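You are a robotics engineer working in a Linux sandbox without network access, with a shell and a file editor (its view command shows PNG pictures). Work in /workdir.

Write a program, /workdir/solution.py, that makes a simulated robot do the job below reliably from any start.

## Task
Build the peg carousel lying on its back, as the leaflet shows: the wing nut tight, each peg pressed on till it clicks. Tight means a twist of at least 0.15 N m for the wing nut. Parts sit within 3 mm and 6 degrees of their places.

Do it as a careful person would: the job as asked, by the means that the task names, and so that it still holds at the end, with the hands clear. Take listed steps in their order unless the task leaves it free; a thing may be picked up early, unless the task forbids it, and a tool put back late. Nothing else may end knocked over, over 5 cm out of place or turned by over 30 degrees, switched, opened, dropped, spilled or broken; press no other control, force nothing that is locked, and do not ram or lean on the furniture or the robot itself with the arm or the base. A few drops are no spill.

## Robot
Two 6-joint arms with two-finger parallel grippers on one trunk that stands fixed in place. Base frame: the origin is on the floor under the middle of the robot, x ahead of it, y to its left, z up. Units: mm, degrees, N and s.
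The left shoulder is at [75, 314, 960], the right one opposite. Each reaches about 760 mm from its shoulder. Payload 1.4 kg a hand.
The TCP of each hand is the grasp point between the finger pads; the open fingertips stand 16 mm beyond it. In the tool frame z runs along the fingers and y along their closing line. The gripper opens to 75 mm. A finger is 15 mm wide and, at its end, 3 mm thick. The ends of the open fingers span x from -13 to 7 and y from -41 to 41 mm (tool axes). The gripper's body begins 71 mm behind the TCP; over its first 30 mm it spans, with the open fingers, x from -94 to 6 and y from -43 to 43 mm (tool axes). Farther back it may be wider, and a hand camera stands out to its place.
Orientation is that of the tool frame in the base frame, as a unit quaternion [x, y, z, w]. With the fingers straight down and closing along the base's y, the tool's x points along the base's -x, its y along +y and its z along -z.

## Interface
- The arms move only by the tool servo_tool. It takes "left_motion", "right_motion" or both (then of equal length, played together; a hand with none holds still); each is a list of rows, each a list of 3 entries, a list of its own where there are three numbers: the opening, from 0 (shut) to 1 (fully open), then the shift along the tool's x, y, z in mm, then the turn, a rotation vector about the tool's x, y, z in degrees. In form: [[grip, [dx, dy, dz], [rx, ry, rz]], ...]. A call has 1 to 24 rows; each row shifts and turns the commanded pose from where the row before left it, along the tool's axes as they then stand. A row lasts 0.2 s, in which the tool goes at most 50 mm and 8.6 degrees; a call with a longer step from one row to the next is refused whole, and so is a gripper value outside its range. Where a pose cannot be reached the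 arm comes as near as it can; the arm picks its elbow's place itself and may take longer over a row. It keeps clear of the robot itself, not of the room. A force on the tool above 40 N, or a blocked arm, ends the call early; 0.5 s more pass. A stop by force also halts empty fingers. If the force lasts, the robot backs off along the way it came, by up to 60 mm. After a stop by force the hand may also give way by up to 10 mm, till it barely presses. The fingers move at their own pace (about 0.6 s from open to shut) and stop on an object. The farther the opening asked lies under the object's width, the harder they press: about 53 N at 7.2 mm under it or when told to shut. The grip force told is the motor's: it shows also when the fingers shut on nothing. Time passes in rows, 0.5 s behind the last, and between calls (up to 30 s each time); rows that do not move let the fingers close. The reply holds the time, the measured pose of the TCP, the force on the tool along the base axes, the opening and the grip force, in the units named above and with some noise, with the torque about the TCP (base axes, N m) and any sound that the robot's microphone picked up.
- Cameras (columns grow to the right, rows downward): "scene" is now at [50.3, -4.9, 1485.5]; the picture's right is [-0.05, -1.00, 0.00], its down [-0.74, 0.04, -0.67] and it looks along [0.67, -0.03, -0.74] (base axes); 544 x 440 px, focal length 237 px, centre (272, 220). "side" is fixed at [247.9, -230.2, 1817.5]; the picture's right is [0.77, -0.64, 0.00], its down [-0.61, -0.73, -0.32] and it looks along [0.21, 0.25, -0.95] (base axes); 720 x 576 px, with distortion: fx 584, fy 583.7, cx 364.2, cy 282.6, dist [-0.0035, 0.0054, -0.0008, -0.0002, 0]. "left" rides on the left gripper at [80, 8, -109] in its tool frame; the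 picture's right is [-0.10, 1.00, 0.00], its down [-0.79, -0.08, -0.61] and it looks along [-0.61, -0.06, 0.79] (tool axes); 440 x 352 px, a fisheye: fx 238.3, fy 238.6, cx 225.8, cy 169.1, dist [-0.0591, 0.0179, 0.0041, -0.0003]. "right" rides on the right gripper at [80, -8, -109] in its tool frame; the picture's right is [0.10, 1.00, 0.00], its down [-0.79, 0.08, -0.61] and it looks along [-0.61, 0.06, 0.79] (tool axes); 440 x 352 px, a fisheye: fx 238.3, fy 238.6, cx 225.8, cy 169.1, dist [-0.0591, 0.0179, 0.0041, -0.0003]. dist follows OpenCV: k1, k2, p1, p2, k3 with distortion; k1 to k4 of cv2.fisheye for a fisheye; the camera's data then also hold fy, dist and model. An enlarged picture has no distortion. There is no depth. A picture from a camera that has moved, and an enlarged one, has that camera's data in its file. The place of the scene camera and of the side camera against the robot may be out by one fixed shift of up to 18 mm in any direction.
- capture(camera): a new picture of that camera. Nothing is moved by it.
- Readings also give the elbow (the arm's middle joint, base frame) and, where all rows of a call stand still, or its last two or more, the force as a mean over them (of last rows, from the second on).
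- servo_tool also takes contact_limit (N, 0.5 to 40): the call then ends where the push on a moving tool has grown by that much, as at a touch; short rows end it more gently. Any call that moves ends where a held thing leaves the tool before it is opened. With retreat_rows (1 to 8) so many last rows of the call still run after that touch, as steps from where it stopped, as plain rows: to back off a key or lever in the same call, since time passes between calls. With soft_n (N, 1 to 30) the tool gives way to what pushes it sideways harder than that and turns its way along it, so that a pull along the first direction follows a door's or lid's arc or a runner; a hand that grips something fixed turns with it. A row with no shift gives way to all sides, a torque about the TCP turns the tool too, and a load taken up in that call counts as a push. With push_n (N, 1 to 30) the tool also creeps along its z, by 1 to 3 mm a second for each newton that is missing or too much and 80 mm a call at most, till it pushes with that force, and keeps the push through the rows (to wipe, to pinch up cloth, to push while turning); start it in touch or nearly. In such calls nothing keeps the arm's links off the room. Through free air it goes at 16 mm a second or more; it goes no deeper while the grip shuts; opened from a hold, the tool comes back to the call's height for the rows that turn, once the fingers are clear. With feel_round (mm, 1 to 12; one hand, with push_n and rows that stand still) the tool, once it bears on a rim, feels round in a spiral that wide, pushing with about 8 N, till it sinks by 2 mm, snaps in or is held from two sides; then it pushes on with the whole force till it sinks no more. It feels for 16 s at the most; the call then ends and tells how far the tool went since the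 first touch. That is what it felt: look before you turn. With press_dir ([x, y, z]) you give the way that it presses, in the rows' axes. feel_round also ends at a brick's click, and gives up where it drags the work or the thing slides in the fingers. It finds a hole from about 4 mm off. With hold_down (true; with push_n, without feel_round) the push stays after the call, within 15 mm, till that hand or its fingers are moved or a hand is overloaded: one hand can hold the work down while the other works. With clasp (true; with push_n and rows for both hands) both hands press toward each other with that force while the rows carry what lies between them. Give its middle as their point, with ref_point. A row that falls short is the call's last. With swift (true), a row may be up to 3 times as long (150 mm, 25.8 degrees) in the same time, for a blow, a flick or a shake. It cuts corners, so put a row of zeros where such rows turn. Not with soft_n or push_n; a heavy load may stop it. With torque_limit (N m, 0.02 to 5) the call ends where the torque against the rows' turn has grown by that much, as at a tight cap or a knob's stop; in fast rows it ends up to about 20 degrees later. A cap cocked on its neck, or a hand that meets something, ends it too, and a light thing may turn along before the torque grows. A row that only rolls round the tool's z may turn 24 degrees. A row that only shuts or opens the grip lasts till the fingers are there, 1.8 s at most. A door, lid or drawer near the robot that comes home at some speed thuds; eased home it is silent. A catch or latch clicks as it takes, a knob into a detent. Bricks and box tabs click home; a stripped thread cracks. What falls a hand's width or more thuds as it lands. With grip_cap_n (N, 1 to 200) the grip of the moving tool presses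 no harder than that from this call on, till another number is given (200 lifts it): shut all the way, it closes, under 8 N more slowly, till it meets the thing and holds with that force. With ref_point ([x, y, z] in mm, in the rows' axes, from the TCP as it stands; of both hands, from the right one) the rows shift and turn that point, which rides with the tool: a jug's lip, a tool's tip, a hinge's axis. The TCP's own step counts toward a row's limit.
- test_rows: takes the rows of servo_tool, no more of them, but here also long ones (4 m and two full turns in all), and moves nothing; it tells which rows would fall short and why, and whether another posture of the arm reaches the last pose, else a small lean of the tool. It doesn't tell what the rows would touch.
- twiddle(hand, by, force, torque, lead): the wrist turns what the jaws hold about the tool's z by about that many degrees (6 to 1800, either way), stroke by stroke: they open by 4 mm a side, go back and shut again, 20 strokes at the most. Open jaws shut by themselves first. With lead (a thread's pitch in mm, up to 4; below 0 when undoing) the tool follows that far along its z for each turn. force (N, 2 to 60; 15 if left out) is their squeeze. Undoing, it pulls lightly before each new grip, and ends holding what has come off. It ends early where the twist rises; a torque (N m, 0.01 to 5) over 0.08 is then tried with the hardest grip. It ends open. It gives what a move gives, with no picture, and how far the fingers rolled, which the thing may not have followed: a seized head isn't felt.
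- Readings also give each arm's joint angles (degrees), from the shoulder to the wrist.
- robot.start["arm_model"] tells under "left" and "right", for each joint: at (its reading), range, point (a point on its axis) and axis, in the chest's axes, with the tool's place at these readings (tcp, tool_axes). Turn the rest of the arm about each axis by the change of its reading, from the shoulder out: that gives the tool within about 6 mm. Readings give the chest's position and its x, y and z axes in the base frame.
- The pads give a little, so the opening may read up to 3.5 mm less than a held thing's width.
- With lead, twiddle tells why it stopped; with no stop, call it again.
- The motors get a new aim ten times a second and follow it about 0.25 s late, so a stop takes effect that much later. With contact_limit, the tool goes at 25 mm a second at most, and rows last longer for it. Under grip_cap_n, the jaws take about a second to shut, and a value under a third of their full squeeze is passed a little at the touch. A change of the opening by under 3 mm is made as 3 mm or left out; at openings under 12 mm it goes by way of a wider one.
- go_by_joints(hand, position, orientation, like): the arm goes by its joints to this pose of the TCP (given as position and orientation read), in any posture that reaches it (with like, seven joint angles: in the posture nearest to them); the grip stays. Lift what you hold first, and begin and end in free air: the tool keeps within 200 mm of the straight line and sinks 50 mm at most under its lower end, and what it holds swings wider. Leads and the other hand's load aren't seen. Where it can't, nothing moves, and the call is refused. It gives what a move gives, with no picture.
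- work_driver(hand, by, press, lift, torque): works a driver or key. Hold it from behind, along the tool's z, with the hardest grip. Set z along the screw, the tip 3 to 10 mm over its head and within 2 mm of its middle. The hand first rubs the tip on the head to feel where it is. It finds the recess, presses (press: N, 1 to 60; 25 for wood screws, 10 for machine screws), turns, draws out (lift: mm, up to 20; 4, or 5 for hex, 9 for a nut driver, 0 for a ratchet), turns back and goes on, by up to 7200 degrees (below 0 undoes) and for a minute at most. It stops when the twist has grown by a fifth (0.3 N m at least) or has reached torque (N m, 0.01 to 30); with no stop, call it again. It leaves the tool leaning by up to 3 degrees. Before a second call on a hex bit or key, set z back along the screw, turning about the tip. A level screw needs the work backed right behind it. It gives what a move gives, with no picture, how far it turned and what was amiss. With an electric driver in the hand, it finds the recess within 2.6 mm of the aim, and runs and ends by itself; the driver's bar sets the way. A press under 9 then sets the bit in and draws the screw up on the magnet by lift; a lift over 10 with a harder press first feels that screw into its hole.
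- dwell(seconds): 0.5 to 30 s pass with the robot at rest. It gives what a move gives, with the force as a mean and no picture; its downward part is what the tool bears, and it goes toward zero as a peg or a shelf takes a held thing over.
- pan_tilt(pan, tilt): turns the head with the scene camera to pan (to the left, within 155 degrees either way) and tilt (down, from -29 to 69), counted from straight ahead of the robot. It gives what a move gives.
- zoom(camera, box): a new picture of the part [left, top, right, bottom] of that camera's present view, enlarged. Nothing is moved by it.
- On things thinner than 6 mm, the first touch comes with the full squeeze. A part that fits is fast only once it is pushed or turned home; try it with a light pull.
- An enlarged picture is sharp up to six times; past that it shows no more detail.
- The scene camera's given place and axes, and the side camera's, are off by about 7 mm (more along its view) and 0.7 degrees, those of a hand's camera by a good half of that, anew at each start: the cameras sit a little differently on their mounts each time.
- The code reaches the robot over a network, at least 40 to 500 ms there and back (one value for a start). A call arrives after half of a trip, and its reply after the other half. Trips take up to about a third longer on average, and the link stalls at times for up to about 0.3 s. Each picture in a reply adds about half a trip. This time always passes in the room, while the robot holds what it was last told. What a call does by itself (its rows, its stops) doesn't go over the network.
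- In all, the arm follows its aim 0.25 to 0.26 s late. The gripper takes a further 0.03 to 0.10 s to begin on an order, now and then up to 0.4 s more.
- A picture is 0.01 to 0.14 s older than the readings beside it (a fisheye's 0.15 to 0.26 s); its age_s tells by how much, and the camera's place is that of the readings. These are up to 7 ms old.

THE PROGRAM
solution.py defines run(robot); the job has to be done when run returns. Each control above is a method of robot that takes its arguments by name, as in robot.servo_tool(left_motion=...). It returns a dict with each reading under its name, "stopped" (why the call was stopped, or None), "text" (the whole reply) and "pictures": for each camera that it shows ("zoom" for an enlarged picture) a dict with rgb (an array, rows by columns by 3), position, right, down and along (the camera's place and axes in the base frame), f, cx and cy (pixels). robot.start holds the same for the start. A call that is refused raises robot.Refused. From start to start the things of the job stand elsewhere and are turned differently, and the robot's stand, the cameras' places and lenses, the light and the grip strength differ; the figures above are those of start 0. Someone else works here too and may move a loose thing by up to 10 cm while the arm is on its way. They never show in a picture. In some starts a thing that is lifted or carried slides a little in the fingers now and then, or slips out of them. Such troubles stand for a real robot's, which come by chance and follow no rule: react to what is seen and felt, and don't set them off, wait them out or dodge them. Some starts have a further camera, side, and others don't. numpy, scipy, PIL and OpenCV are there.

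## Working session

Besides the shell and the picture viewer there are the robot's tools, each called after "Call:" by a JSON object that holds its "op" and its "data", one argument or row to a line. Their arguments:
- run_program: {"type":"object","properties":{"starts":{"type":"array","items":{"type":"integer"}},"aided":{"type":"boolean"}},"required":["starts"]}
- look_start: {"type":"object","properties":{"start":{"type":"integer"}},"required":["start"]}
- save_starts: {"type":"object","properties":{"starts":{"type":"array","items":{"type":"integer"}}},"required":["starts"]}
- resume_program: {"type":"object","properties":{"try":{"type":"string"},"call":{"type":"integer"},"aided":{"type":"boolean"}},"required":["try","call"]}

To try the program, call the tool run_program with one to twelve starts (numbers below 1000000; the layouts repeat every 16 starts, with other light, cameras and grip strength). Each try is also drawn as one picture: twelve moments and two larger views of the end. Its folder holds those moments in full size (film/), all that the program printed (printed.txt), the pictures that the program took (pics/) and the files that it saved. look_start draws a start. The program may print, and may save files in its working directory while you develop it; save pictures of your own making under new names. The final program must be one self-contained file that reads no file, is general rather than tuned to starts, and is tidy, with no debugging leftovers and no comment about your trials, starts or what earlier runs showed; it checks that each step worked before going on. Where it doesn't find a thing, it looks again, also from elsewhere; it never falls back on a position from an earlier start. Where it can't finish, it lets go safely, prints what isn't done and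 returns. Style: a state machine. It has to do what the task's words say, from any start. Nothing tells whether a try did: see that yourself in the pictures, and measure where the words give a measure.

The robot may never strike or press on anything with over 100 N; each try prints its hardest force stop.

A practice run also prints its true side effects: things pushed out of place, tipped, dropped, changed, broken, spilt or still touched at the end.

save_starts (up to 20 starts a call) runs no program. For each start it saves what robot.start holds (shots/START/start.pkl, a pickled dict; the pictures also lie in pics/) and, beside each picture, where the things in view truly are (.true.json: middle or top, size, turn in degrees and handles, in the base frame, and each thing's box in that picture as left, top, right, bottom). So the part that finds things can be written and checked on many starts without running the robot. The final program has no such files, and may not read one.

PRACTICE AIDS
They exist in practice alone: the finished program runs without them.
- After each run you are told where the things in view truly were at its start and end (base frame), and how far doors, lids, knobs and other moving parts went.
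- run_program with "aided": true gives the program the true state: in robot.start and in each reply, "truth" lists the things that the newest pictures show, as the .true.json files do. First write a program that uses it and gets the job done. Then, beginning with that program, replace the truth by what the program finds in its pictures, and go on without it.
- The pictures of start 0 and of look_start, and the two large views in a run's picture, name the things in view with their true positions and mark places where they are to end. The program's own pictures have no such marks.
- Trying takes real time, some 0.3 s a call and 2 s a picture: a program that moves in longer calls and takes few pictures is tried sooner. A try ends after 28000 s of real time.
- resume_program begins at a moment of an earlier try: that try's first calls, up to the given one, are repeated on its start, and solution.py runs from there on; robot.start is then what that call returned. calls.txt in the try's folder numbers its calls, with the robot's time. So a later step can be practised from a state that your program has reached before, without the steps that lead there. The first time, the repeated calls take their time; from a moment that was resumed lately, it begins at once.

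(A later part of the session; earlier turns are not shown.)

```bash
cd /workdir && cat src/h_plan.py src/i_table.py
```

```text
# ---------------------------------------------------------------------------------------------
# The leaflet's steps, and the choice of grasps
# ---------------------------------------------------------------------------------------------
def block_corners(low, high):
    return np.array(list(itertools.product(*zip(low, high))), float)


class Kind:
    """How one kind of part is handled.

    `pinch` is the point of the part that goes between the pads, `depth` how far beyond the TCP it
    lies then. `entry` is the part's height over its seat when it first touches the pin or stud;
    `lookout` higher, it does not hide that seat from the hand's camera."""

    def __init__(self, name, shape, side, pinch, depth, yaws, width, opening, period,
                 entry=0.0, tolerance=0.0, rest=0.0, lookout=25.0, play=(4, 1, 4, 1, 4, 1), focus=None,
                 sways=(0,), rolls=(0,), pitches=(0, 8, 12, 16, 19, 22, 25, 28, 34), easy_pitch=90):
        self.name, self.shape, self.side, self.width, self.opening = name, shape, side, width, opening
        self.period, self.entry, self.tolerance, self.rest, self.play = period, entry, tolerance, rest, play
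        self.pinch, self.lookout, self.sways = pinch, lookout, sways
        self.focus = block_corners(*focus) if focus else shape.around(pose(), 5)
        self.grasps = [[pose(pinch, tool_turn(yaw, pitch, r)) @ pose((0, 0, -depth)) for r in (roll, 0)]
                       + [0.1 * abs(pitch) + 1.5 * max(0, pitch - easy_pitch) + 0.3 * abs(roll)]
                       for yaw in yaws for pitch in pitches for roll in rolls]

    def variants(self, T):
        """The poses that are as good as this one."""
        return [T @ flat(0, 0, 0, yaw) for yaw in range(0, 360, self.period)]


ALL_ROUND = range(0, 360, 15)
HUBS = Kind("hub", HUB, "left", (0, 0, 32), 6.0, ALL_ROUND, 7.8, 36, 360, pitches=(0, 10, 20, 30, 38, 46))
ARMS = Kind("arm", ARM, "left", (33, 0, 11), 10.0, [0], 13.8, 29, 360, PIN_TOP - ARM_UNDERSIDE, 0.9,
            focus=((-10, -10, 0), (60, 10, 20)), sways=(-4, 0, 4), rolls=(0, -6, 6, -12, 12, -18, 18))
DISCS = Kind("disc", DISC, "right", (0, 0, 5), 11.5, ALL_ROUND, 54.5, 75, 30, CENTRE_STUD_TOP - ARM_TOP, 1.8,
             lookout=70.0, play=(4, 4, 4, 3, 3, 1), pitches=(0, 8, 14, 18, 21, 24, 27, 30))
NUTS = Kind("wing nut", NUT, "right", (0, 0, 16), 9.0, (90, 270), 42.0, 68, 30,
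            CENTRE_STUD_TOP - ARM_TOP - DISC_TOP, 1.0, 7.0, play=(1, 4, 4, 4, 2, 6), sways=range(0, 180, 15),
            pitches=(10, 14, 18, 20, 22, 24, 27, 30))
WINGS = Kind("wing nut", NUT, "right", (0, 0, 16), 9.0, (90, 270), 42.0, 75, 180, pitches=(15, 10, 20, 5, 25, 0, 32))
PEGS = Kind("peg", PEG, "right", (0, 0, 52), 4.0, (0, 180), 12.2, 44, 180, ARM_STUD_TOP - ARM_TOP, 1.1, 7.0,
            lookout=40.0, focus=((-14, -12, -8), (14, 12, 62)), sways=range(0, 180, 20), rolls=(0, -6, 6, -12, 12),
            easy_pitch=16)
NUDGES = Kind("arm", ARM, "right", (88, 0, 12), 11.0, (0, 180), 13.8, 40, 360, rolls=(0, -7, 7, -14, 14),
              pitches=(0, 10, 20, 30, 38, -8, -15))
# Grasps that will not do for mounting a part, but serve to move it out of an awkward place.
SPARE = {ARMS: Kind("arm", ARM, "left", (48, 0, 11), 10.0, (0, 180), 13.8, 29, 360, sways=ARMS.sways,
                    rolls=(0, -9, 9, -18, 18), pitches=(0, 15, 30)),
         NUTS: Kind("wing nut", NUT, "right", (0, 0, 8), 11.0, (0, 180, -15, 15, 165, 195), 18.0, 32, 180,
                    sways=NUTS.sways, rolls=(0, -9, 9), pitches=(0, -10, 10, -20, 20, 30))}


class Step:
    """One part's place in the carousel, in the hub's frame, and the step whose part carries it."""

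    def __init__(self, kind, seat, carrier=None):
        self.kind, self.seat, self.place, self.carrier = kind, seat, seat, carrier
        self.done, self.tries, self.swing = False, 0, 0.0


def leaflet_steps():
    arms = [Step(ARMS, flat(0, 0, 0, slot) @ pose((PIN_RADIUS, 0, 0))) for slot in SLOT_ORDER]
    middle = [Step(DISCS, pose((0, 0, ARM_TOP))), Step(NUTS, pose((0, 0, ARM_TOP + DISC_TOP)))]
    return arms + middle + [Step(PEGS, arm.seat @ pose((ARM_STUD, 0, ARM_TOP)), arm) for arm in arms]


def block(low, high):
    return Solid(block_corners(low, high), HIDDEN, spacing=16)


HAND_BODY = [block((-94, -58, -105), (8, 58, -59)), block((-82, -38, -200), (-6, 38, -105)),
             block((66, -24, -136), (104, 24, -98)), block((-6, -16, -132), (70, 16, -112))]
BARE_FINGERS = {side: finger_shape(side, HIDDEN) for side in (-1, 1)}
HAND_POINTS = np.vstack([solid.edges[:, 0] for solid in HAND_BODY] + [OPEN_FINGERS.outline])
RIM_POINTS = np.array([about(2, side) @ (TRAY_HALF - 2, along, TRAY_RIM)
                       for side in range(0, 360, 90) for along in range(-126, 127, 6)])
TRUNK_FRONT, TRUNK_TOP, NARROW_PLAY = 165.0, 863.0, 9.0
PEG_PRESS, SCREW_PRESS = 26.0, 24.0
LEAST_ROOM, RUN_UP, SHOVE, FINGER_TIP = 135.0, 22.0, 32.0, 16.0


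def trunk_gap(T):
    """How far the hand stays from the robot's trunk. The robot follows no aim that lies inside it."""
    points = apply(T, HAND_POINTS)
    return np.maximum(points[:, 0] - TRUNK_FRONT, points[:, 2] - TRUNK_TOP).min()


def obstacles(things, trays=()):
    return np.vstack([np.zeros((0, 3))] + [apply(T, shape.outline) for shape, T in things]
                     + [apply(tray, RIM_POINTS) for tray in trays])


def pegs_among(things):
    return [thing for thing in things if thing[0] is PEG]


def clearance(T, opening, points):
    """About how far the hand at this pose stays from the points and, but for its fingers, the trays."""
    local = apply(inv(T), points)
    local = local[np.linalg.norm(local - (0, 0, -70), axis=1) < 180]
    gaps = [apply(T, solid.corners)[:, 2].min() - TABLE_Z - 13 for solid in HAND_BODY]
    for solids, y in [(HAND_BODY, 0)] + [(BARE_FINGERS[side], side * opening / 2) for side in (-1, 1)]:
        gaps += [((local - (0, y, 0)) @ solid.planes[:, :3].T + solid.planes[:, 3]).max(1).min(initial=99)
                 for solid in solids]
    return min(gaps)


def strain(hand, T, opening=0.0, points=None):
    """0 for an easy pose, more for one near the arm's limits or near other things, inf for no pose."""
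    margin = hand.chain.margin(T)
    if margin < 6:
        return np.inf
    gap = min(trunk_gap(T) - 8, 20 if points is None else clearance(T, opening, points))
    stretch = max(0, 30 - hand.chain.inverse(T)[2])
    return np.inf if gap < 2 else 0.3 * max(0, 22 - margin) + 0.4 * stretch + 0.6 * max(0, 10 - gap)


def seat_strain(hand, kind, T, points=None):
    """The strain at a seat. A peg needs reach to spare, and room for the aim of its press."""
    cost = strain(hand, T, kind.width + 12, points)
    if kind is PEGS and np.isfinite(cost):
        cost += 0.4 * max(0, 35 - hand.chain.inverse(T)[2])
        cost += 0.8 * max(0, 14 - trunk_gap(hand.pressing(T, (0, 0, 50), PEG_PRESS)))
    return cost


def easiest_grasp(hand, kind, part, opening, points, seats, seat_points, failed):
    best = (np.inf, None, None)
    for grasp, square, cost in sorted(kind.grasps, key=lambda option: option[2]):
        cost += 4 * sum(np.abs(rotvec(inv(grasp) @ other)).max() < 7 for other in failed)
        if cost < best[0] and np.isfinite(strain(hand, part @ grasp)):
            cost += strain(hand, part @ grasp, opening, points)
            if cost < best[0]:
                cost += min(seat_strain(hand, kind, seat @ square, seat_points) for seat in seats)
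                best = min(best, (cost, grasp, inv(square)), key=lambda option: option[0])
    return best


def choose_grasp(hand, table, kind, part, seats, failed=()):
    """The easiest way to take a part and put it in one of the seats: cost, grasp, pose in the hand, opening.

    Where room is short the fingers open less, and at worst they slip in past what lies low."""
    things = table.strewn(part) + table.built()
    seat_points = obstacles(table.strewn(part) + pegs_among(table.built()))
    points = obstacles(things, table.trays)
    for extra, opening, near in ((0, kind.opening, points), (10, kind.width + NARROW_PLAY, points),
                                 (30, kind.width + NARROW_PLAY, obstacles(pegs_among(things)))):
        cost, grasp, held = easiest_grasp(hand, kind, part.T, opening, near, seats, seat_points, failed)
        if grasp is not None:
            break
    return cost + extra, grasp, held, opening


def easy_places(hand, table, kind, seats):
    """Free places on the trays from which a part is easily brought to one of the seats."""
    others = KDTree(obstacles(table.strewn() + table.built())[:, :2])
    places = [tray @ flat(x, y, TRAY_Z - TABLE_Z, yaw) @ pose(-kind.shape.middle * (1, 1, 0))
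              for tray in table.trays if tray[1, 3] * hand.chain.base[1] > 0
              for x, y in itertools.product(range(-90, 91, 45), repeat=2) for yaw in range(0, 360, 30)]
    return [T for T in places if tray_gap(table.trays, apply(T, kind.shape.box)).max() < -15
            and others.query(apply(T, kind.shape.outline)[:, :2])[0].min() > 20
            and choose_grasp(hand, table, kind, Part(kind, T), seats)[0] < 9 + seat_cost(hand, kind, seats[0])]


def seat_cost(hand, kind, seat, held=None):
    """How hard it is for a hand to bring a part to this seat, with any grasp or the one it has."""
    if held is not None:
        return min(seat_strain(hand, kind, variant @ inv(held)) for variant in kind.variants(seat))
    best = np.inf
    for grasp, square, cost in kind.grasps:
        if cost < best and np.array_equal(grasp, square):
            best = min(best, cost + seat_strain(hand, kind, seat @ square))
    return best


def hub_way(start, site, turn, count):
    return [flat(*(start[:3, 3] + share * (site - start[:3, 3])), yaw_of(start) + share * turn)
            for share in np.linspace(0, 1, count)]


def overhang(hub, arms, edge):
    """How far the feet of these arms come too near to the table's edge."""
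    return max([0.0] + [edge + 8 - apply(hub @ arm.seat, (ARM_STUD, 0, 0))[0] for arm in arms])


def outer_end(hub, step):
    """Where the part of a step ends on the side away from the hub's middle."""
    return apply(hub @ step.seat, (ARM_LENGTH * (step.kind is ARMS), 0, 0))


def step_cost(hand, table, hub, step, held=None):
    """How hard a step is with the hub at this pose.

    An arm must not come down on a tray, a peg needs the table under its arm's foot, and places
    where a step has failed are better left."""
    if step.carrier and overhang(hub, [step.carrier], table.edge):
        return np.inf
    end = outer_end(hub, step)
    cost = 1.2 * max(0, 9 - tray_gap(table.trays, end)) * (step.kind is ARMS)
    cost += 4 * sum(np.linalg.norm(end - place) < 30 for place in table.awkward)
    return cost + seat_cost(hand, step.kind, hub @ step.seat, held)


def choose_shift(worker, movers, table, site):
    """Which hand takes the hub, how, and by how much it turns it so that the next seats are in reach.

    It is taken by its stud, or by the nut once that is on, and then only turned the way that tightens."""
    steps = table.pending(table.pending()[0].kind)
    kind, handle = table.handle()
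    arms, mounted = table.arms, [arm for arm in table.arms if arm.done]
    points = obstacles(table.strewn() + pegs_among(table.built()))
    options = []
    for turn in range(-180, 181, 5) if kind is HUBS else range(-180 * table.tight, 1, 5):
        way = hub_way(table.hub, site, turn, 12)
        costs = [step_cost(worker, table, way[-1], step) for step in steps[:4 if steps[0] in arms else 6]]
        cost = np.minimum(costs, 12).sum() + 10 * (min(costs if steps[0].carrier else costs[:1]) > 5) + abs(turn) / 200
        if mounted and kind is HUBS:
            swept = max(overhang(hub, mounted, table.edge) for hub in way[2:])
            cost += abs(turn) / 100 + overhang(way[-1], arms, table.edge) + swept
        options.append((cost, turn))
    best = (np.inf, None, None, None)
    for cost, turn in sorted(options):
        way = hub_way(table.hub, site, turn, 5 if mounted else 2)
        for hand, (grasp, _, extra) in itertools.product(movers, kind.grasps):
            total = cost + extra + (hand is not worker)
            for hub, near in [(hub, None) for hub in way] + [(way[0], points)]:
                if total < best[0]:
                    total += strain(hand, hub @ handle @ grasp, kind.opening, near) / 2
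            best = min(best, (total, hand, grasp, turn), key=lambda option: option[0])
    if best[1] is None:
        raise Trouble("the hub is out of reach")
    return best[1:]


def choose_stroke(hands, place):
    """The hand and grasp that can turn the nut by half a turn, and the nut's yaw at the end of such a stroke."""
    def margin(hand, T):
        return min(hand.chain.margin(T), trunk_gap(hand.pressing(T, (0, 0, 25), SCREW_PRESS)) - 16)

    best = (3.0, None, None, None)
    for hand, (rank, (grasp, _, _)) in itertools.product(hands, enumerate(WINGS.grasps[:len(WINGS.grasps) // 2])):
        margins = [margin(hand, flat(*place, yaw) @ grasp) for yaw in range(0, 360, 10)]
        worst = ndimage.minimum_filter1d(margins, 21, mode="wrap")
        merit = min(worst.max(), 14) - 0.5 * rank + 2 * (hand.side == WINGS.side)
        if worst.max() > 4:
            best = max(best, (merit, hand, grasp, 10 * worst.argmax() - 90), key=lambda option: option[0])
    return best[1:]


def choose_nudge(hand, table, arm):
    """How the hand can put its fingers astride the end of a mounted arm, if at all."""
    points = obstacles(table.strewn() + table.built(arm), table.trays)
    costs = [extra + strain(hand, table.hub @ arm.seat @ grasp, NUDGES.opening + 8, points)
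             for grasp, _, extra in NUDGES.grasps]
    return NUDGES.grasps[np.argmin(costs)][0] if np.isfinite(min(costs)) else None


def tray_gap(trays, places):
    """How far places lie outside the nearest tray; below zero on a tray."""
    gaps = [np.full(np.shape(places)[:-1], 999.0)]
    for tray in trays:
        out = np.abs(apply(inv(tray), places)[..., :2]) - TRAY_HALF + TRAY_CORNER
        gaps.append(np.linalg.norm(np.maximum(out, 0), axis=-1) + np.minimum(out.max(-1), 0) - TRAY_CORNER)
    return np.min(gaps, axis=0)


def site_costs(hands, table, places):
    """How ill places suit the hub: it needs room for the whole carousel, near to the arms that work on it."""
    room = tray_gap(table.trays, places)
    for shape, T in table.strewn():
        if table.floor_at(T[:3, 3]) == TABLE_Z:
            room = np.minimum(room, np.linalg.norm(places[:, None, :2] - apply(T, shape.box)[:, :2], axis=2).min(1) - 5)
    reach = np.max([np.linalg.norm((places - hand.chain.base)[:, :2], axis=1) for hand in hands], axis=0)
    inset = places[:, 0] - table.edge
    return (reach / 10 + np.maximum(0, reach - 440) ** 2 / 50 + 1.0 * np.maximum(0, 350 - places[:, 0])
            + 1.5 * np.maximum(0, 138 - inset) + 20 * np.maximum(0, 112 - inset)
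            + 0.6 * np.maximum(0, 168 - room) + 8 * np.maximum(0, 145 - room))


def choose_shove(hand, table):
    """Where the shut fingers begin to push the left tray outward, and by how much they move."""
    tray = max(table.trays, key=lambda T: T[1, 3])
    outward = heading(90 + wrap(yaw_of(tray), 90))
    tips = tray[:3, 3] - outward * (TRAY_HALF + RUN_UP) + 5 * UP
    way, points = outward * (RUN_UP + SHOVE), obstacles(table.strewn() + table.built())
    poses = [backed_off(pose(tips, tool_turn(yaw, pitch)), FINGER_TIP)
             for yaw in ALL_ROUND for pitch in (0, 10, 20, 30)]
    costs = [strain(hand, T, 0, points) + strain(hand, shifted(T, way)) + angle_between(-UP, T[:3, 2]) / 10
             for T in poses]
    return poses[np.argmin(costs)] if np.isfinite(min(costs)) else None, way


def choose_site(hands, table):
    """The best place for the hub, and how much worse its present place is."""
    places = np.array([(x, y, TABLE_Z) for x in range(300, 600, 3) for y in range(-261, 262, 3)] + [table.hub[:3, 3]])
    costs = site_costs(hands, table, places)
    return places[costs.argmin()], costs[-1] - costs.min()
# ---------------------------------------------------------------------------------------------
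# What is known of the things on the table
# ---------------------------------------------------------------------------------------------
MOST_HEAD_ERROR = 36.0


class Part:
    def __init__(self, kind, T):
        self.kind, self.T = kind, T


class Table:
    def __init__(self, robot):
        self.robot = robot
        self.steps = leaflet_steps()
        self.hub, self.loose, self.trays, self.edge = None, [], [], None
        self.head_error, self.head_errors = np.zeros(3), []
        self.arms = [step for step in self.steps if step.kind is ARMS]
        self.nut = next(step for step in self.steps if step.kind is NUTS)
        self.tight, self.unseen, self.awkward, self.lens = False, [], [], None

    def pending(self, kind=None):
        return [step for step in self.steps if not step.done and kind in (None, step.kind)]

    def riders(self, but=None):
        return [(step.kind.shape, step.place) for step in self.steps if step.done and step is not but]

    def carousel(self):
        return Loaded(HUB, self.riders())

    def built(self, but=None):
        return [(HUB, self.hub)] + [(shape, self.hub @ T) for shape, T in self.riders(but)]

    def strewn(self, but=None):
        return [(part.kind.shape, part.T) for part in self.loose if part is not but]

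    def handle(self):
        """What the hub is held by to move it, and where on the hub that is."""
        return (WINGS, self.nut.place) if self.nut.done else (HUBS, pose())

    def floor_at(self, place):
        return TRAY_Z if tray_gap(self.trays, place) < 0 else TABLE_Z

    def picture(self, xs, ys):
        """An enlarged picture of a part of the table, from the head."""
        corners = np.array(list(itertools.product(xs, ys, (TABLE_Z, TABLE_Z + 60)))) - self.head_error
        box = zoom_box(self.lens, apply(inv(View(self.lens).camera), corners))
        view = View(self.robot.zoom(camera="scene", box=box)["pictures"]["zoom"])
        view.camera = shifted(view.camera, self.head_error)
        return view

    def survey(self, in_hand, close_views=()):
        """Finds the things in the head's pictures and any others. Tells whether the next step has what it needs."""
        self.robot.pan_tilt(pan=0, tilt=58)
        self.lens = self.robot.capture(camera="scene")["pictures"]["scene"]
        whole = self.picture((120, 720), (-540, 540))
        rise = (whole.camera[2, 3] - TABLE_Z) * (1 / find_trays(whole)[1] - 1) * UP
        self.head_error, whole.camera = self.head_error + rise, shifted(whole.camera, rise)
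        self.trays, self.edge = find_trays(whole)[0], find_table_edge(whole)
        middle, left, right = (self.picture((230, 690), ys) for ys in ((-210, 210), (90, 500), (-500, -90)))
        hubs = (spot_hub(view, self.carousel()) for view in (middle, left, right, *close_views))
        self.hub, self.loose = next((hub for hub in hubs if hub is not None), None), []
        if self.hub is None:
            return False
        self.check_seats(in_hand)
        for kind in (PEGS, DISCS, NUTS, ARMS):
            views = ([left, middle, right] if kind is ARMS else [right, middle, left]) + list(close_views)
            wanted = len(self.pending(kind)) - (kind is in_hand)
            unseen = [step for step in self.unseen if step.kind is kind]
            found = spot(views, kind.shape, wanted + len(unseen), self.floor_at, self.built() + self.strewn())
            self.loose += [Part(kind, upright(T, self.floor_at(apply(T, kind.shape.middle)))) for T in found]
            for step in unseen[:max(0, len(found) - wanted)]:
                step.done = False
        self.tight &= self.nut.done
        for view in (middle, left, right):  # dbg
            show(view, self.built() + self.strewn(), "survey", index=True)  # dbg
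        for view in close_views:  # dbg
            show(view, self.built() + self.strewn(), "close", index=True)  # dbg
        return all(step.kind in [in_hand] + [part.kind for part in self.loose] for step in self.pending()[:1])

    def check_seats(self, in_hand):
        """Notes mounted parts that are not to be seen, a part that has fallen into its seat, and the
        angles by which the arms are swung aside in their slots."""
        view = self.picture(*(self.hub[:2, 3, None] + (-140, 140)))
        hub = fit_shape(view, self.carousel(), self.hub, (4, 4, 5, 1, 1, 2), reaches=(10,) + NARROW).T

        def seated(step):
            others = [(Loaded(HUB, self.riders(step)), hub)]
            starts = [hub @ step.place @ flat(0, 0, 0, yaw) for yaw in step.kind.sways]
            return max(fit_shape(view, step.kind.shape, T, (2, 2, 1.5, 0.5, 0.5, 3), others, NARROW).merit()
                       for T in starts)

        self.unseen = [step for step in self.steps if step.done and seated(step) < 0.45]
        trace("seated", [(int(step.done), round(seated(step), 2)) for step in self.steps])  # dbg
        show(view, [(self.carousel(), hub)], "seats")  # dbg
        for step in self.pending()[:1]:
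            step.done = step.kind not in (PEGS, in_hand) and seated(step) > 0.65
        for arm in self.arms * self.nut.done:
            others = [(Loaded(HUB, self.riders(arm)), hub)]
            fit = max((fit_shape(view, ARM, hub @ arm.seat @ flat(0, 0, 0, swing), (0.4, 0.5, 0.2, 0.2, 0.2, 3), others,
                                 NARROW) for swing in (-2.5, 0, 2.5)), key=Fit.merit)
            aside = apply(inv(hub @ arm.seat) @ fit.T, (ARM_STUD, 0, 0))[1]
            arm.swing = np.degrees(aside / ARM_STUD) * fit.good(0.6)
        trace("swings", np.array([arm.swing for arm in self.arms]))  # dbg

    def correct(self, by):
        """Takes in how far from the head's sighting a hand has found a thing, and shifts the rest to match."""
        if np.linalg.norm((self.head_error + by)[:2]) < MOST_HEAD_ERROR:
            self.head_errors.append(self.head_error + by)
            change = (np.median(self.head_errors[-3:], axis=0) - self.head_error) * (1, 1, 0)
            self.head_error, self.edge = self.head_error + change, self.edge + change[0]
            self.trays = [shifted(tray, change) for tray in self.trays]
            for part in self.loose:
                part.T = shifted(part.T, change)
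```

```bash
cd /workdir && sed -n 1,330p src/j_job.py
```

```text
# ---------------------------------------------------------------------------------------------
# The state machine: each state is a method that returns the next one
# ---------------------------------------------------------------------------------------------
MOST_TROUBLES, MOST_SHIFTS, MOST_STROKES, MOST_PLANS = 6, 6, 36, 120
HOVER, FLEX = 4.5, 0.7
PEG_PRESSES, MOST_LEAD = (8, 13, 17, 20, 23, 26, 29, 32), 140.0
SEARCH_PLACES = np.array([(370, 330), (540, 330), (540, 110), (370, 110)])
TIGHT_TWIST, OVER_WINGS, MOST_CREEP = 0.23, 22.0, 15.0
MOST_SWING, LEAST_SWING, MOST_ROUNDS, SLACK = 1.25, 0.7, 3, 70.0
SLIDES = [pose((x, 0, z), about(1, swing)) for x in range(-12, 13, 4) for z in (-4, 0, 4) for swing in (-8, 0, 8)]
PEG_AIMS = (0.3, 0.3, 1.8, -1.2)


class Job:
    def __init__(self, robot):
        self.robot, self.table = robot, Table(robot)
        self.hands = {side: Hand(robot, side) for side in ("left", "right")}
        self.hand = self.hands["left"]
        self.task = self.step = self.part = self.held = self.base = self.turn = None
        self.stroke = self.home = self.located = None
        self.arm_height, self.touch, self.gripped = TABLE_Z, 0.0, 0.0
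        self.troubles = self.shifts = self.strokes = self.plans = self.rounds = 0
        self.twists, self.failed, self.shoved = [0.1], [], False
        self.slack, self.crooked = 0.0, []

    def run(self):
        state = self.survey
        state = DBG.get("state") or state  # dbg
        while state is not None:
            trace("STATE", state.__name__)  # dbg
            checkpoint(self, state)  # dbg
            try:
                state = state()
            except (Trouble, self.robot.Refused) as trouble:
                print(f"{state.__name__}: {trouble}")
                trace("TROUBLE", trouble)  # dbg
                self.troubles += 1
                state = self.recover if self.troubles < MOST_TROUBLES + 3 else None
        undone = [step.kind.name for step in self.table.steps if not step.done or step in self.table.unseen]
        undone += ["tightening the wing nut"] * (not self.table.tight)
        print("Not done: " + ", ".join(undone) if undone else "The carousel is built.")

    # ----- helpers ---------------------------------------------------------------------------
    @property
    def height(self):
        """A height at which the hand in use, and what it holds, passes over everything."""
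        return 850.0 if self.hand.side == "left" and self.table.pending(ARMS) else 905.0

    def site(self):
        return choose_site(self.hands.values() if not self.table.tight else [self.hands[PEGS.side]], self.table)

    def in_hand(self):
        return [(self.step.kind.shape, self.hand.tool @ self.held)] if self.part else []

    def sight(self, shape, guess, radius, others=(), turns=(0,), level=True):
        """Finds an upright thing with the camera of the hand in use."""
        others, fit = list(others) + self.in_hand(), Fit(guess)
        for radius in (radius, radius + 18):
            if not fit.good(0.5):
                view = self.hand.look(shape.around(guess, radius + 8))
                found = find_shape(view, shape, guess, radius, others, turns)
                if radius > 25 and found.good(0.4):
                    view = self.hand.look(shape.around(found.T, 8))
                    found = find_shape(view, shape, found.T, 4, others)
                fit = max(found, fit, key=Fit.merit)
        show(view, [(shape, fit.T)], f"sight {fit.share:.2f}", others)  # dbg
        if not (fit.good(0.5) or fit.good(0.4, 300)):
            raise Trouble("a part is not where it was seen before")
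        T = upright(self.hand.level_by(fit, guess[2, 3]), guess[2, 3]) if level else upright(fit.T, fit.T[2, 3])
        trace("sight", fit.share, fit.count, "raw", (fit.T - guess)[:3, 3], "now", (T - guess)[:2, 3], wrap(yaw_of(T) - yaw_of(guess)), "zero", self.hand.chain.zero)  # dbg
        return T

    def sight_hub(self, radius, turns=(-6, 0, 6)):
        table = self.table
        table.hub = self.sight(table.carousel(), table.hub, radius, turns=turns)

    def sight_nut(self, turns):
        table = self.table
        nut = self.sight(NUT, table.hub @ table.nut.place, 9, turns=turns, level=False)
        table.hub = flat(*nut[:2, 3], TABLE_Z, yaw_of(table.hub))
        table.nut.place = inv(table.hub) @ nut
        return nut

    def close_in(self, kind, grasp):
        """From just short of a grasp, goes in and grips."""
        hand = self.hand
        hand.move(hand.line(backed_off(grasp, 15)), pace=0.2)
        hand.steer(backed_off(grasp, 15), 2.0)
        hand.move(hand.line(grasp), pace=0.12)
        self.take(kind, grasp)

    def take(self, kind, grasp):
        hand = self.hand
        hand.steer(grasp, 1.2)
        trace("grasp error", (inv(grasp) @ hand.tool)[:3, 3], rotvec(inv(grasp) @ hand.tool))  # dbg
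        hand.grip(0)
        self.gripped = hand.width
        trace("width", hand.width)  # dbg
        if not -4.5 < hand.width - kind.width < 2.5:
            raise Trouble(f"the fingers have missed the {kind.name}")

    def pick(self, kind, seats):
        """Takes the loose part that is easiest to bring to one of these seats. Tells whether there was any."""
        table, hand = self.table, self.hand
        parts, grasp = [part for part in table.loose if part.kind.shape is kind.shape], None
        while grasp is None:
            options = [(part, *choose_grasp(hand, table, kind, part, seats, self.failed)) for part in parts]
            if not any(np.isfinite(option[1]) for option in options):
                return False
            part, _, grasp, _, hand.opening = min(options, key=lambda o: o[1] + apart(o[0].T, table.hub) / 200)
            parts.remove(part)
            hand.move(hand.route(backed_off(part.T @ grasp, 60), self.height))
            hand.reset_aim()
            seen = self.sight(kind.shape, part.T, 25, turns=kind.sways)
            table.correct((seen - part.T)[:3, 3])
            part.T = seen
            _, grasp, held, hand.opening = choose_grasp(hand, table, kind, part, seats, self.failed)
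            trace("grasp", kind.name, part.T[:2, 3], _, hand.opening, grasp is not None and rotvec(grasp @ pose(turn=tool_turn(0).T)))  # dbg
        self.failed.append(grasp)
        if row_share(hand.tool, backed_off(part.T @ grasp, 50)) > 2.5:
            hand.move(hand.route(backed_off(part.T @ grasp, 50), self.height))
        hand.move(hand.line(backed_off(part.T @ grasp, 50), backed_off(part.T @ grasp, 28)), pace=0.5)
        hand.steer(backed_off(part.T @ grasp, 28), 5.0)
        part.T = self.sight(kind.shape, part.T, 4, table.strewn(part))
        if apart(part.T, seen) > 12:
            raise Trouble(f"the {kind.name} has moved")
        self.close_in(kind, part.T @ grasp)
        table.loose.remove(part)
        self.part, self.held = part, held @ pose(((inv(hand.tool @ held) @ part.T)[:3, 3] * (1, 0, 1)))
        return True

    def let_go(self, opening, back=30.0):
        hand = self.hand
        hand.relax()
        hand.grip(opening)
        self.held = self.part = None
        hand.clicked = False
        if back:
            hand.move(hand.line(shifted(hand.tool, back * UP)), pace=0.2)

    def grip_nut(self, least):
        """Takes the nut by its wings, at the first yaw from `least` on that fits them, and tells that yaw."""
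        table, hand, (grasp, end) = self.table, self.hand, self.stroke
        nut = table.hub @ table.nut.place
        start = least + (yaw_of(nut) - least) % 180
        now = end + 90 + wrap(yaw_of(hand.tool @ inv(grasp)) - end - 90)
        over = nut[:3, 3] + OVER_WINGS * UP
        hand.move(hand.line(*(flat(*over, yaw) @ grasp for yaw in np.linspace(now, start, 12))), pace=0.85)
        hand.reset_aim()
        nut = self.sight_nut((-8, 0, 8))
        start += wrap(yaw_of(nut) - start, 180)
        hand.move(hand.line(*(flat(*nut[:3, 3] + z * UP, start) @ grasp for z in (OVER_WINGS - 4, 1))), pace=0.15)
        self.take(WINGS, flat(*nut[:3, 3], start) @ grasp)
        return start

    def turn_nut(self, start, goal):
        """Turns the nut, and yields the angle of each piece of the way.

        The hand presses down, so that the table holds the carousel against the twist. The carousel
        creeps meanwhile, so the hand also leans toward where it stood at first."""
        hand, grasp = self.hand, self.stroke[0]
        axis = (hand.tool @ inv(grasp))[:3, 3]
        homeward = np.clip(self.home - axis, -8, 8) * (1, 1, 0) / 180
        trace("homeward", homeward * 180)  # dbg
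        load = (inv(grasp)[:3, 3], -SCREW_PRESS * UP)
        hand.move([hand.joints] * 3, load=load)
        yaws = np.linspace(start, goal, int(abs(start - goal) / 36) + 2)
        for first, last in zip(yaws, yaws[1:]):
            way = [flat(*axis + abs(start - yaw) * homeward, yaw) @ grasp for yaw in np.linspace(first, last, 6)[1:]]
            hand.move([hand.chain.inverse(T) for T in way], 0.85, load)
            yield last - first

    def leave_nut(self):
        table, nut = self.table, self.hand.tool @ inv(self.stroke[0])
        table.nut.place = flat(*table.nut.place[:3, 3], yaw_of(inv(table.hub) @ nut))
        self.let_go(FULL_OPENING, OVER_WINGS + 3)

    def crooked_arms(self, least):
        """The arms that are swung aside by more than this angle, and that the hand in use can get at."""
        return [arm for arm in self.table.arms
                if abs(arm.swing) > least and choose_nudge(self.hand, self.table, arm) is not None]

    @property
    def seat(self):
        carrier = self.step.carrier
        return self.base @ (inv(carrier.seat) if carrier else pose()) @ self.step.seat @ self.turn

    def measure_held(self, slack):
        """Finds the held part in a close picture, also where it has slid or swung between the pads."""
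        hand, kind = self.hand, self.step.kind
        part, others = hand.tool @ self.held, self.table.built()
        view = hand.look(apply(part, kind.focus))
        fit = fit_shape(view, kind.shape, part, slack, others, (20, 12, 8, 5, 3, 2.5))
        if not fit.good(0.7):
            fit = max([fit] + [fit_shape(view, kind.shape, hand.tool @ slide @ self.held, kind.play, others,
                                         (12, 8, 5, 3, 2.5)) for slide in SLIDES], key=Fit.merit)
        show(view, [(kind.shape, fit.T)], f"held {fit.share:.2f}", others)  # dbg
        if not fit.good(0.46, 25):
            raise Trouble(f"the {kind.name} is not to be seen in the fingers")
        trace("held", fit.share, fit.count, (inv(part) @ fit.T)[:3, 3], rotvec(inv(part) @ fit.T))  # dbg
        self.held = inv(hand.tool) @ fit.T

    def measure_hub(self, first):
        table, hand, others = self.table, self.hand, self.in_hand()
        if first:
            view = hand.look(HUB.around(table.hub, 24))
            fit = find_shape(view, table.carousel(), table.hub, 22, others, (-4, 0, 4), (10, 10, 3, 1, 1, 6))
            show(view, [(table.carousel(), fit.T)], f"first {fit.share:.2f}", others)  # dbg
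            table.hub = fit.T
        view = hand.look(HUB.around(table.hub, 6))
        slack = (8, 8, 8, 3, 3, 6) if first else (6, 6, 3, 1, 1, 4)
        fit = find_shape(view, table.carousel(), table.hub, 4, others, (-4, 0, 4), slack)
        show(view, [(table.carousel(), fit.T)], f"hub {fit.share:.2f}", others)  # dbg
        trace("hub fit", fit.share, fit.count)  # dbg
        if not fit.good(0.38):
            raise Trouble("the hub is not where it was seen before")
        self.base = table.hub = hand.level_by(fit, TABLE_Z) if first else fit.T

    def find_arm(self, arm, guess, first):
        """Finds a mounted arm. Its height is not taken from the picture, and its lengthwise place
        only where its end shows, which a peg close over it may hide."""
        others = self.in_hand() + self.table.built(arm)
        view = self.hand.look(apply(guess, ring(40 if first else 36, ARM_TOP, (ARM_STUD - 16, 0))))

        def best_fit(alongs, asides, slack):
            starts = [guess @ flat(along, aside / 2, 0, 0.3 * aside) for along in alongs for aside in asides]
            return max((fit_shape(view, ARM, T, (slack, 2, 0.1, 0.1, 0.1, 2), others, (12, 8, 5, 3, 2.5))
                        for T in starts), key=Fit.surplus)

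        if first:
            fit = best_fit((0, -4, 4, -8, 8), range(-24, 25, 4), 2.0)
        else:
            fit, free = best_fit([0], (0, -3, 3), 0.2), best_fit((0, -2.5, 2.5), (0, -3, 3), 1.5)
            fit = free if free.surplus() > fit.surplus() + 6 else fit
        show(view, [(ARM, fit.T)], f"arm {fit.share:.2f}", others)  # dbg
        trace("arm fit", fit.share, fit.count, (inv(guess @ pose((96, 0, 17))) @ fit.T @ pose((96, 0, 17)))[:2, 3], yaw_of(inv(guess) @ fit.T))  # dbg
        if not fit.good(0.5, 30):
            raise Trouble("an arm is not where it was seen before")
        return fit.T

    def measure_arm(self, first):
        """Finds the arm that is to carry the peg, which has some play in its slot."""
        table, arm = self.table, self.step.carrier
        T = self.find_arm(arm, upright(table.hub @ arm.place, self.arm_height), first)
        self.base = upright(T, self.arm_height)
        arm.place = arm.seat @ flat(0, 0, 0, np.clip(yaw_of(inv(table.hub @ arm.seat) @ T), -5, 5))
        self.step.place = arm.place @ inv(arm.seat) @ self.step.seat
        table.hub = upright(T @ inv(arm.place), TABLE_Z)

    def feel_arm(self, rise):
        """Takes in that touch has found the arm this much higher than it was thought."""
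        self.arm_height = np.clip(self.arm_height + np.clip(rise, -3.5, 3.5), TABLE_Z - 5, TABLE_Z + 4)
        trace("feel", rise, "arm height", self.arm_height)  # dbg

    @property
    def offset(self):
        """The held part's pose from its seat."""
        return inv(self.seat) @ self.hand.tool @ self.held

    def measure(self, first=False, down=False):
        """Finds the held part and what it goes onto, unless it is down on an arm, which it then hides."""
        kind = self.step.kind
        self.measure_held(kind.play if first else np.minimum(kind.play, 1.0))
        if not self.step.carrier:
            self.measure_hub(first)
        elif not down:
            self.measure_arm(first)
        trace("measure off", self.offset[:3, 3], rotvec(self.offset), "base", self.base[2, 3], np.degrees(self.base[:2, 2]), true_offset(self), "zero", self.hand.chain.zero)  # dbg

    def landing(self, height):
        """The turn of the shoulder alone that brings the part to this height over its seat, and its pose then."""
        hand = self.hand
        turns = np.arange(-5, 8, 0.05)
        poses = [inv(self.seat) @ hand.chain.forward(hand.joints + turn * SHOULDER) @ self.held
                 for turn in turns]
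        best = int(np.argmin([abs(T[2, 3] - height) for T in poses]))
        return turns[best], poses[best]

    # ----- states ----------------------------------------------------------------------------
    def survey(self):
        """With both hands aside, finds everything with the head's camera."""
        for hand in self.hands.values():
            hand.park(905.0)
            if hand.opening and not hand.mount_known:
                hand.find_fingers()
        self.located = None
        return self.plan if self.table.survey(self.part and self.part.kind) else self.search

    def search(self):
        """Looks for what the head has not found with the hands' cameras, from over the table."""
        views = []
        for hand in self.hands.values():
            for x, y in SEARCH_PLACES * (1, np.sign(hand.chain.base[1])):
                over = pose((x, y, TABLE_Z), tool_turn(0, 15))
                hand.move(hand.route(hand.chain.within_reach(backed_off(over, 185)), 905.0))
                views.append(hand.look(ring(140, TABLE_Z, (x, y))))
            hand.park(905.0)
        if not self.table.survey(self.part and self.part.kind, views):
            raise Trouble("the hub or the next part is nowhere to be seen standing")
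        return self.plan

    def plan(self):
        """Chooses the next task and the hand for it."""
        table = self.table
        self.plans += 1
        if self.plans > MOST_PLANS:
            self.troubles = max(self.troubles, MOST_TROUBLES)
            raise Trouble("the job makes no headway")
        if self.crooked:
            hand, self.task = self.hand, self.straighten
        elif table.nut.done and not table.tight:
            self.step, self.task = table.nut, self.reach_nut
            hand = choose_stroke(self.hands.values(), (table.hub @ table.nut.place)[:3, 3])[0]
            if hand is None:
                worker = self.hands[NUTS.side]
                hand, self.task = choose_shift(worker, self.hands.values(), table, self.site()[0])[0], self.shift_hub
        elif table.pending():
            kind = table.pending()[0].kind
            hand, self.task = self.hands[kind.side], self.fetch
            options = table.pending(kind) if kind is PEGS else table.pending()[:1]
            held = self.held if self.part and self.part.kind is kind else None
            costs = [step_cost(hand, table, table.hub, step, held) for step in options]
            self.step = options[int(np.argmin(costs))]
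            site, loss = self.site()
            trace("plan", kind.name, np.array(costs), table.hub[:2, 3], yaw_of(table.hub), "site", site[:2], loss, "edge", table.edge)  # dbg
            patience = self.shifts + bool(self.part)
            ill_placed = kind in (ARMS, DISCS) and loss > (60 if table.riders() else 12) + 20 * patience
            if not (self.shoved or table.riders()) and tray_gap(table.trays, site) < LEAST_ROOM:
                self.task = self.make_room
            elif (ill_placed and apart(pose(site), table.hub) > 10) or min(costs) > 6 + 4 * patience:
```

```bash
cd /workdir && sed -n 330,643p src/j_job.py
```

```text
            elif (ill_placed and apart(pose(site), table.hub) > 10) or min(costs) > 6 + 4 * patience:
                hand, self.task = choose_shift(hand, self.hands.values(), table, site)[0], self.shift_hub
            elif held is not None:
                self.task = self.carry
        else:
            return self.inspect
        if self.part and self.task != self.carry:
            hand, self.task = self.hand, self.put_back
        if hand is not self.hand:
            self.hand.park(905.0)
            self.hand = hand
        return self.task if self.located is hand else self.locate

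    def locate(self):
        """Finds the hub with the hand's own camera, which ties the head's view to that hand."""
        table, hand, before = self.table, self.hand, self.table.hub
        poses = [pose(before[:3, 3], tool_turn(yaw, pitch)) @ pose((-15, 0, 0))
                 for yaw in ALL_ROUND for pitch in (0, 12, 24, 36)]
        poses = [backed_off(T, (T[2, 3] - self.height) / T[2, 2]) for T in poses]
        hand.move(hand.route(min(poses, key=lambda T: strain(hand, T) + angle_between(-UP, T[:3, 2]) / 10
                                 + abs(hand.chain.inverse(T)[5]) / 50), self.height))
        hand.reset_aim()
        self.sight_hub(48)
        if self.located is not hand:
            table.head_errors.clear()
            table.correct((table.hub - before)[:3, 3])
        if table.nut.done and not self.part:
            self.sight_nut(NUTS.sways)
        self.located = hand
        return self.task if apart(before, table.hub) < 25 else self.plan

    def make_room(self):
        """Pushes a tray a little aside, once, where the two leave the carousel too little room."""
        hand, self.shoved = self.hand, True
        start, way = choose_shove(hand, self.table)
        if start is None:
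            return self.plan
        hand.opening = 0.0
        hand.move(hand.route(shifted(start, 30 * UP), self.height))
        hand.move(hand.line(shifted(start, 6 * UP)), pace=0.2)
        hand.steer(start, 2.0, (0, 0, FINGER_TIP))
        hand.move(hand.line(shifted(start, way)), pace=0.08)
        trace("shoved", (hand.tool - start)[:3, 3], hand.force)  # dbg
        hand.move(hand.line(shifted(hand.tool, 40 * UP - 0.15 * way)), pace=0.3)
        hand.grip(FULL_OPENING)
        return self.survey

    def shift_hub(self):
        """Puts the hub where there is room, turned so that the next seats can be reached."""
        table, hand = self.table, self.hand
        self.shifts += 1
        if self.shifts > MOST_SHIFTS:
            raise Trouble("the hub will not stay within reach")
        kind, site = table.handle()[0], self.site()[0]
        grasp, turn = choose_shift(self.hands[self.step.kind.side], [hand], table, site)[1:]
        target = flat(*site, yaw_of(table.hub) + turn)
        trace("shift", hand.side, table.hub[:2, 3], yaw_of(table.hub), "to", target[:2, 3], yaw_of(target), "grasp", rotvec(grasp @ pose(turn=tool_turn(0).T)))  # dbg
        hand.opening = kind.opening
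        hand.move(hand.route(backed_off(table.hub @ table.handle()[1] @ grasp, 32), self.height))
        hand.reset_aim()
        self.sight_hub(18)
        if kind is WINGS:
            self.sight_nut((-8, 0, 8))
        self.close_in(kind, table.hub @ table.handle()[1] @ grasp)
        grasp = inv(table.hub) @ hand.tool
        if table.riders():
            way = hub_way(table.hub, site, turn + 3.0 * np.sign(turn) * (kind is HUBS), 20) + [target]
            hand.move(hand.line(*(shifted(hub, -1.0 * UP) @ grasp for hub in way)), pace=0.45)
        else:
            hand.move(hand.route(shifted(target, 12 * UP) @ grasp, hand.tool[2, 3] + 45), pace=0.5)
            hand.move(hand.line(shifted(target, -5 * UP) @ grasp), pace=0.08)
        table.hub = upright(hand.tool @ inv(grasp), TABLE_Z)
        self.let_go(kind.opening, 45)
        self.sight_hub(16, (-12, -6, 0, 6, 12))
        trace("hub off target", (inv(target) @ table.hub)[:2, 3], yaw_of(inv(target) @ table.hub))  # dbg
        return self.plan

    def fetch(self):
        """Takes a part for the step in hand."""
        kind = self.step.kind
        if not self.pick(kind, kind.variants(self.table.hub @ self.step.seat)):
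            return self.rearrange
        self.task = self.carry
        return self.locate if kind is PEGS else self.carry

    def rearrange(self):
        """Takes a part that lies too awkwardly to be mounted from there, to lay it down in a better place."""
        table, hand, kind = self.table, self.hand, self.step.kind
        places = kind in SPARE and easy_places(hand, table, kind, kind.variants(table.hub @ self.step.seat))
        if not (places and self.pick(SPARE[kind], places)):
            raise Trouble(f"no {kind.name} is to be had")
        self.troubles += 1
        points, origin = obstacles(table.strewn()), self.part.T
        self.part.T = min(places, key=lambda T: strain(hand, T @ inv(self.held), SPARE[kind].opening, points)
                          + kind.shape.distance(T, origin) / 100)
        self.task = self.put_back
        return self.put_back

    def carry(self):
        """Brings the part over its seat, high enough to see what is under it."""
        table, hand, kind = self.table, self.hand, self.step.kind
        seat, points = table.hub @ self.step.seat, obstacles(table.strewn())
        if step_cost(hand, table, table.hub, self.step, self.held) > 16 + 4 * self.shifts:
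            return self.plan
        self.turn = min(kind.variants(pose()), key=lambda turn: [
            seat_strain(hand, kind, seat @ turn @ inv(self.held), near) for near in (points, None)])
        self.arm_height = TABLE_Z - 1
        hand.move(hand.route(shifted(seat @ self.turn, (kind.entry + kind.lookout) * UP) @ inv(self.held), self.height))
        return self.look_down

    def look_down(self):
        """From well above the seat, finds how the part lies in the fingers and where it has to go."""
        self.hand.reset_aim()
        self.measure(first=True)
        return self.align

    def align(self):
        """Hovers so that lowering the shoulder alone will put the part on its pin or stud."""
        hand, kind = self.hand, self.step.kind
        meet = kind.entry + (PEG_AIMS[self.step.tries % len(PEG_AIMS)] if kind is PEGS else -1.0)
        for attempt in range(6):
            entry = self.seat @ pose((0, 0, meet))
            joints = hand.chain.inverse(entry @ inv(self.held))
            lever = np.linalg.norm((entry[:3, 3] - hand.chain.base)[:2]) - SHOULDER_OUT
            hover = hand.chain.forward(joints - SHOULDER * np.degrees((kind.entry + HOVER - meet) / lever))
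            if row_share(hand.tool, hover) > 0.2:
                hand.move(hand.line(shifted(hover, 3 * UP)), pace=0.15)
            hand.steer(hover, 0.6 * kind.tolerance, apply(self.held, (0, 0, 0)))
            self.measure()
            off = self.landing(meet)[1]
            trace("landing", off[:2, 3], rotvec(off))  # dbg
            lined_up = np.linalg.norm(off[:2, 3]) < kind.tolerance * (1 + 0.15 * attempt)
            if lined_up and np.abs(rotvec(off)).max() < 2.5 and self.offset[2, 3] > kind.entry + 1.5:
                return self.insert
        raise Trouble(f"the {kind.name} will not line up")

    def insert(self):
        """Lowers the part onto its pin or stud, and looks whether it has gone down."""
        hand, kind = self.hand, self.step.kind
        hand.clicked = False
        aim = hand.joints
        for turn in (self.landing(kind.entry - 4)[0] + FRICTION_BAND[1] + 0.3, 0.7, 0.7):
            if self.offset[2, 3] > kind.entry - 2:
                hand.send([aim + SHOULDER * turn * share for share in (1 / 3, 2 / 3, 1, 1, 1)])
                aim = aim + SHOULDER * turn
                trace("entered", self.offset[:3, 3], hand.force)  # dbg
        for push in (2, 6):
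            if self.offset[2, 3] < kind.entry - 2 or kind is PEGS:
                hand.move(hand.line(shifted(hand.tool, (kind.rest - push - self.offset[2, 3]) * UP)), pace=0.05)
            self.measure(down=True)
            self.touch = self.offset[2, 3]
            if kind is PEGS or not kind.rest + 3.5 < self.touch < kind.entry - 3:
                break
        trace("force", hand.force)  # dbg
        if kind is PEGS:
            return self.press if self.touch < kind.entry + 1 else self.lift_off
        return self.release if self.touch < kind.rest + 3.5 else self.lift_off

    def lift_off(self):
        """Lifts a part that has not gone home, to line it up again."""
        hand, kind = self.hand, self.step.kind
        if kind is PEGS:
            self.feel_arm(self.touch + FLEX - kind.entry)
        hand.move(hand.line(shifted(hand.tool, (kind.entry + kind.lookout - self.offset[2, 3]) * UP)), 0.15)
        self.step.tries += 1
        if self.step.tries % len(PEG_AIMS) == 0:
            self.table.awkward += [outer_end(self.table.hub, self.step)] * 2
            raise Trouble(f"the {kind.name} will not go down")
        return self.look_down

    def press(self):
        """Presses the peg harder and harder till it clicks."""
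        hand = self.hand
        joints = hand.joints
        for force in PEG_PRESSES:
            aim = joints + hand.give(joints, self.held[:3, 3], -force * UP)
            if np.linalg.norm((hand.nominal.forward(aim) - hand.read)[:3, 3]) > MOST_LEAD:
                break
            hand.send([aim] * 3)
            trace("press", force, hand.force, self.offset[:3, 3])  # dbg
            if hand.clicked:
                return self.release
        hand.send([joints] * 3)
        self.measure(down=True)
        home = self.offset[2, 3] < self.touch - 6 and np.linalg.norm(self.offset[:2, 3]) < 3
        return self.release if home else self.lift_off

    def release(self):
        """Lets go, and checks that the part has stayed on its seat."""
        table, hand, step = self.table, self.hand, self.step
        place = self.seat if step.carrier else hand.tool @ self.held
        self.let_go(step.kind.width + 16, 22)
        table.hub = upright(table.hub, TABLE_Z)
        if step is table.nut:
            step.place = inv(table.hub) @ upright(place, place[2, 3])
        view = hand.look(step.kind.shape.around(place, 8))
        fit = find_shape(view, step.kind.shape, place, 8, table.built(), slack=(4, 4, 4, 3, 3, 6))
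        show(view, [(step.kind.shape, fit.T)], f"released {fit.share:.2f}", table.built())  # dbg
        trace("released", fit.share, fit.count, (inv(place) @ fit.T)[:3, 3], rotvec(inv(place) @ fit.T))  # dbg
        step.done = fit.good(0.5, 25) or step.kind is PEGS
        if not fit.good(0.5, 25):
            raise Trouble(f"the {step.kind.name} is not to be seen on its seat")
        self.troubles, self.shifts, self.failed = 0, 0, []
        return self.plan

    def reach_nut(self):
        """Brings the open fingers over the nut."""
        table, hand = self.table, self.hand
        nut = table.hub @ table.nut.place
        grasp, end = self.stroke = choose_stroke([hand], nut[:3, 3])[1:]
        if grasp is None:
            return self.plan
        trace("stroke", hand.side, rotvec(grasp @ pose(turn=tool_turn(90).T)), end)  # dbg
        hand.opening = FULL_OPENING
        hand.move(hand.route(flat(*nut[:3, 3] + 30 * UP, end + 90) @ grasp, nut[2, 3] + 70))
        self.sight_hub(16)
        self.home = self.sight_nut(range(-90, 90, 10))[:3, 3]
        return self.slacken if self.slack else self.screw

    def screw(self):
        """One stroke that tightens the wing nut."""
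        table, hand, end = self.table, self.hand, self.stroke[1]
        self.strokes += 1
        if self.strokes > MOST_STROKES:
            raise Trouble("the wing nut does not get tight")
        for _ in self.turn_nut(self.grip_nut(end + 10), end):
            self.twists.append(hand.twist)
            table.tight = hand.twist - np.median(self.twists) > TIGHT_TWIST
            if table.tight:
                break
        trace("twists", np.array(self.twists[-6:]) * 100, "force", hand.force)  # dbg
        self.leave_nut()
        if table.tight:
            return self.check_arms
        return self.screw if apart(table.hub, pose(self.home)) < MOST_CREEP else self.plan

    def check_arms(self):
        """Looks whether the tight nut has clamped an arm askew; it is then to be undone a little."""
        following, self.troubles = self.survey(), 0
        if self.rounds < MOST_ROUNDS and self.crooked_arms(MOST_SWING):
            self.table.tight, self.slack, self.rounds = False, SLACK, self.rounds + 1
        return following

    def slacken(self):
        """One stroke that undoes the nut, till the arms are free to be straightened."""
        end = self.stroke[1]
        start = self.grip_nut(end)
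        goal = min(start + self.slack + 25, end + 190)
        self.slack = max(0.0, self.slack - sum(self.turn_nut(start, goal)))
        trace("undo", goal - start, self.hand.twist)  # dbg
        self.leave_nut()
        if self.slack:
            return self.slacken
        following = self.survey()
        self.crooked = self.crooked_arms(LEAST_SWING)
        return following

    def straighten(self):
        """Pushes the end of a crooked arm to the middle of its play, with one of the closing fingers."""
        table, hand, arm = self.table, self.hand, self.crooked.pop(0)
        grasp, swing, side = choose_nudge(hand, table, arm), flat(0, 0, 0, arm.swing), np.sign(arm.swing)
        if grasp is None:
            return self.plan
        seat, grasp, hand.opening = table.hub @ arm.seat, shifted(grasp, (0, -3.5 * side, 0)), NUDGES.opening
        hand.move(hand.route(backed_off(seat @ grasp, 35), 830.0))
        hand.reset_aim()
        seat = self.find_arm(arm, seat @ swing, True) @ inv(swing)
        hand.move(hand.line(backed_off(seat @ grasp, 15)), pace=0.3)
        hand.steer(backed_off(seat @ grasp, 15), 2.0)
        hand.move(hand.line(seat @ grasp), pace=0.15)
        hand.steer(seat @ grasp, 1.5)
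        seat = self.find_arm(arm, seat @ swing, False) @ inv(swing)
        aside = side * np.sign(grasp[1, 1]) * apply(inv(hand.tool) @ seat, NUDGES.pinch)[1]
        hand.grip(NUDGES.width + 2 * max(aside, 1.0))
        trace("nudge", arm.swing, aside, hand.opening, hand.width)  # dbg
        self.let_go(NUDGES.opening)
        return self.plan

    def put_back(self):
        """Sets the held part down at its place on the tray; a peg goes beside the pin that it stood on."""
        table, hand, part = self.table, self.hand, self.part
        places = [shifted(part.T, 20 * (part.kind is PEGS) * heading(yaw)) for yaw in ALL_ROUND]
        place = min(places, key=lambda T: tray_gap(table.trays, T[:3, 3]))
        hand.move(hand.route(shifted(place, 12 * UP) @ inv(self.held), self.height))
        hand.steer(shifted(place, 12 * UP) @ inv(self.held), 1.0, self.held[:3, 3])
        hand.move(hand.line(shifted(place, -3 * UP) @ inv(self.held)), pace=0.05)
        self.let_go(hand.width + 16)
        return self.survey if self.troubles < MOST_TROUBLES else self.leave

    def recover(self):
        """After a trouble: keeps a part that is still held for one more look round, else frees the hand."""
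        hand, self.slack, self.crooked = self.hand, 0.0, []
        hand.relax()
        if self.part and hand.width > self.gripped - 4:
            if self.part.kind is PEGS and hand.clicked:
                return self.release
            return self.survey if self.troubles == 1 and self.task != self.put_back else self.put_back
        trace("TRUTH", [(t["name"], t["centre"], t["yaw"], t["tilt"]) for _, _, t in true_poses()])  # dbg
        if not hand.opening:
            self.let_go(hand.width + 16)
        return self.survey if self.troubles < MOST_TROUBLES else self.leave

    def inspect(self):
        """With the hands clear, looks whether every part is in its place."""
        following = self.survey()
        return following if self.table.pending() else None

    def leave(self):
        for hand in self.hands.values():
            hand.park(905.0)


def run(robot):
    Job(robot).run()
```

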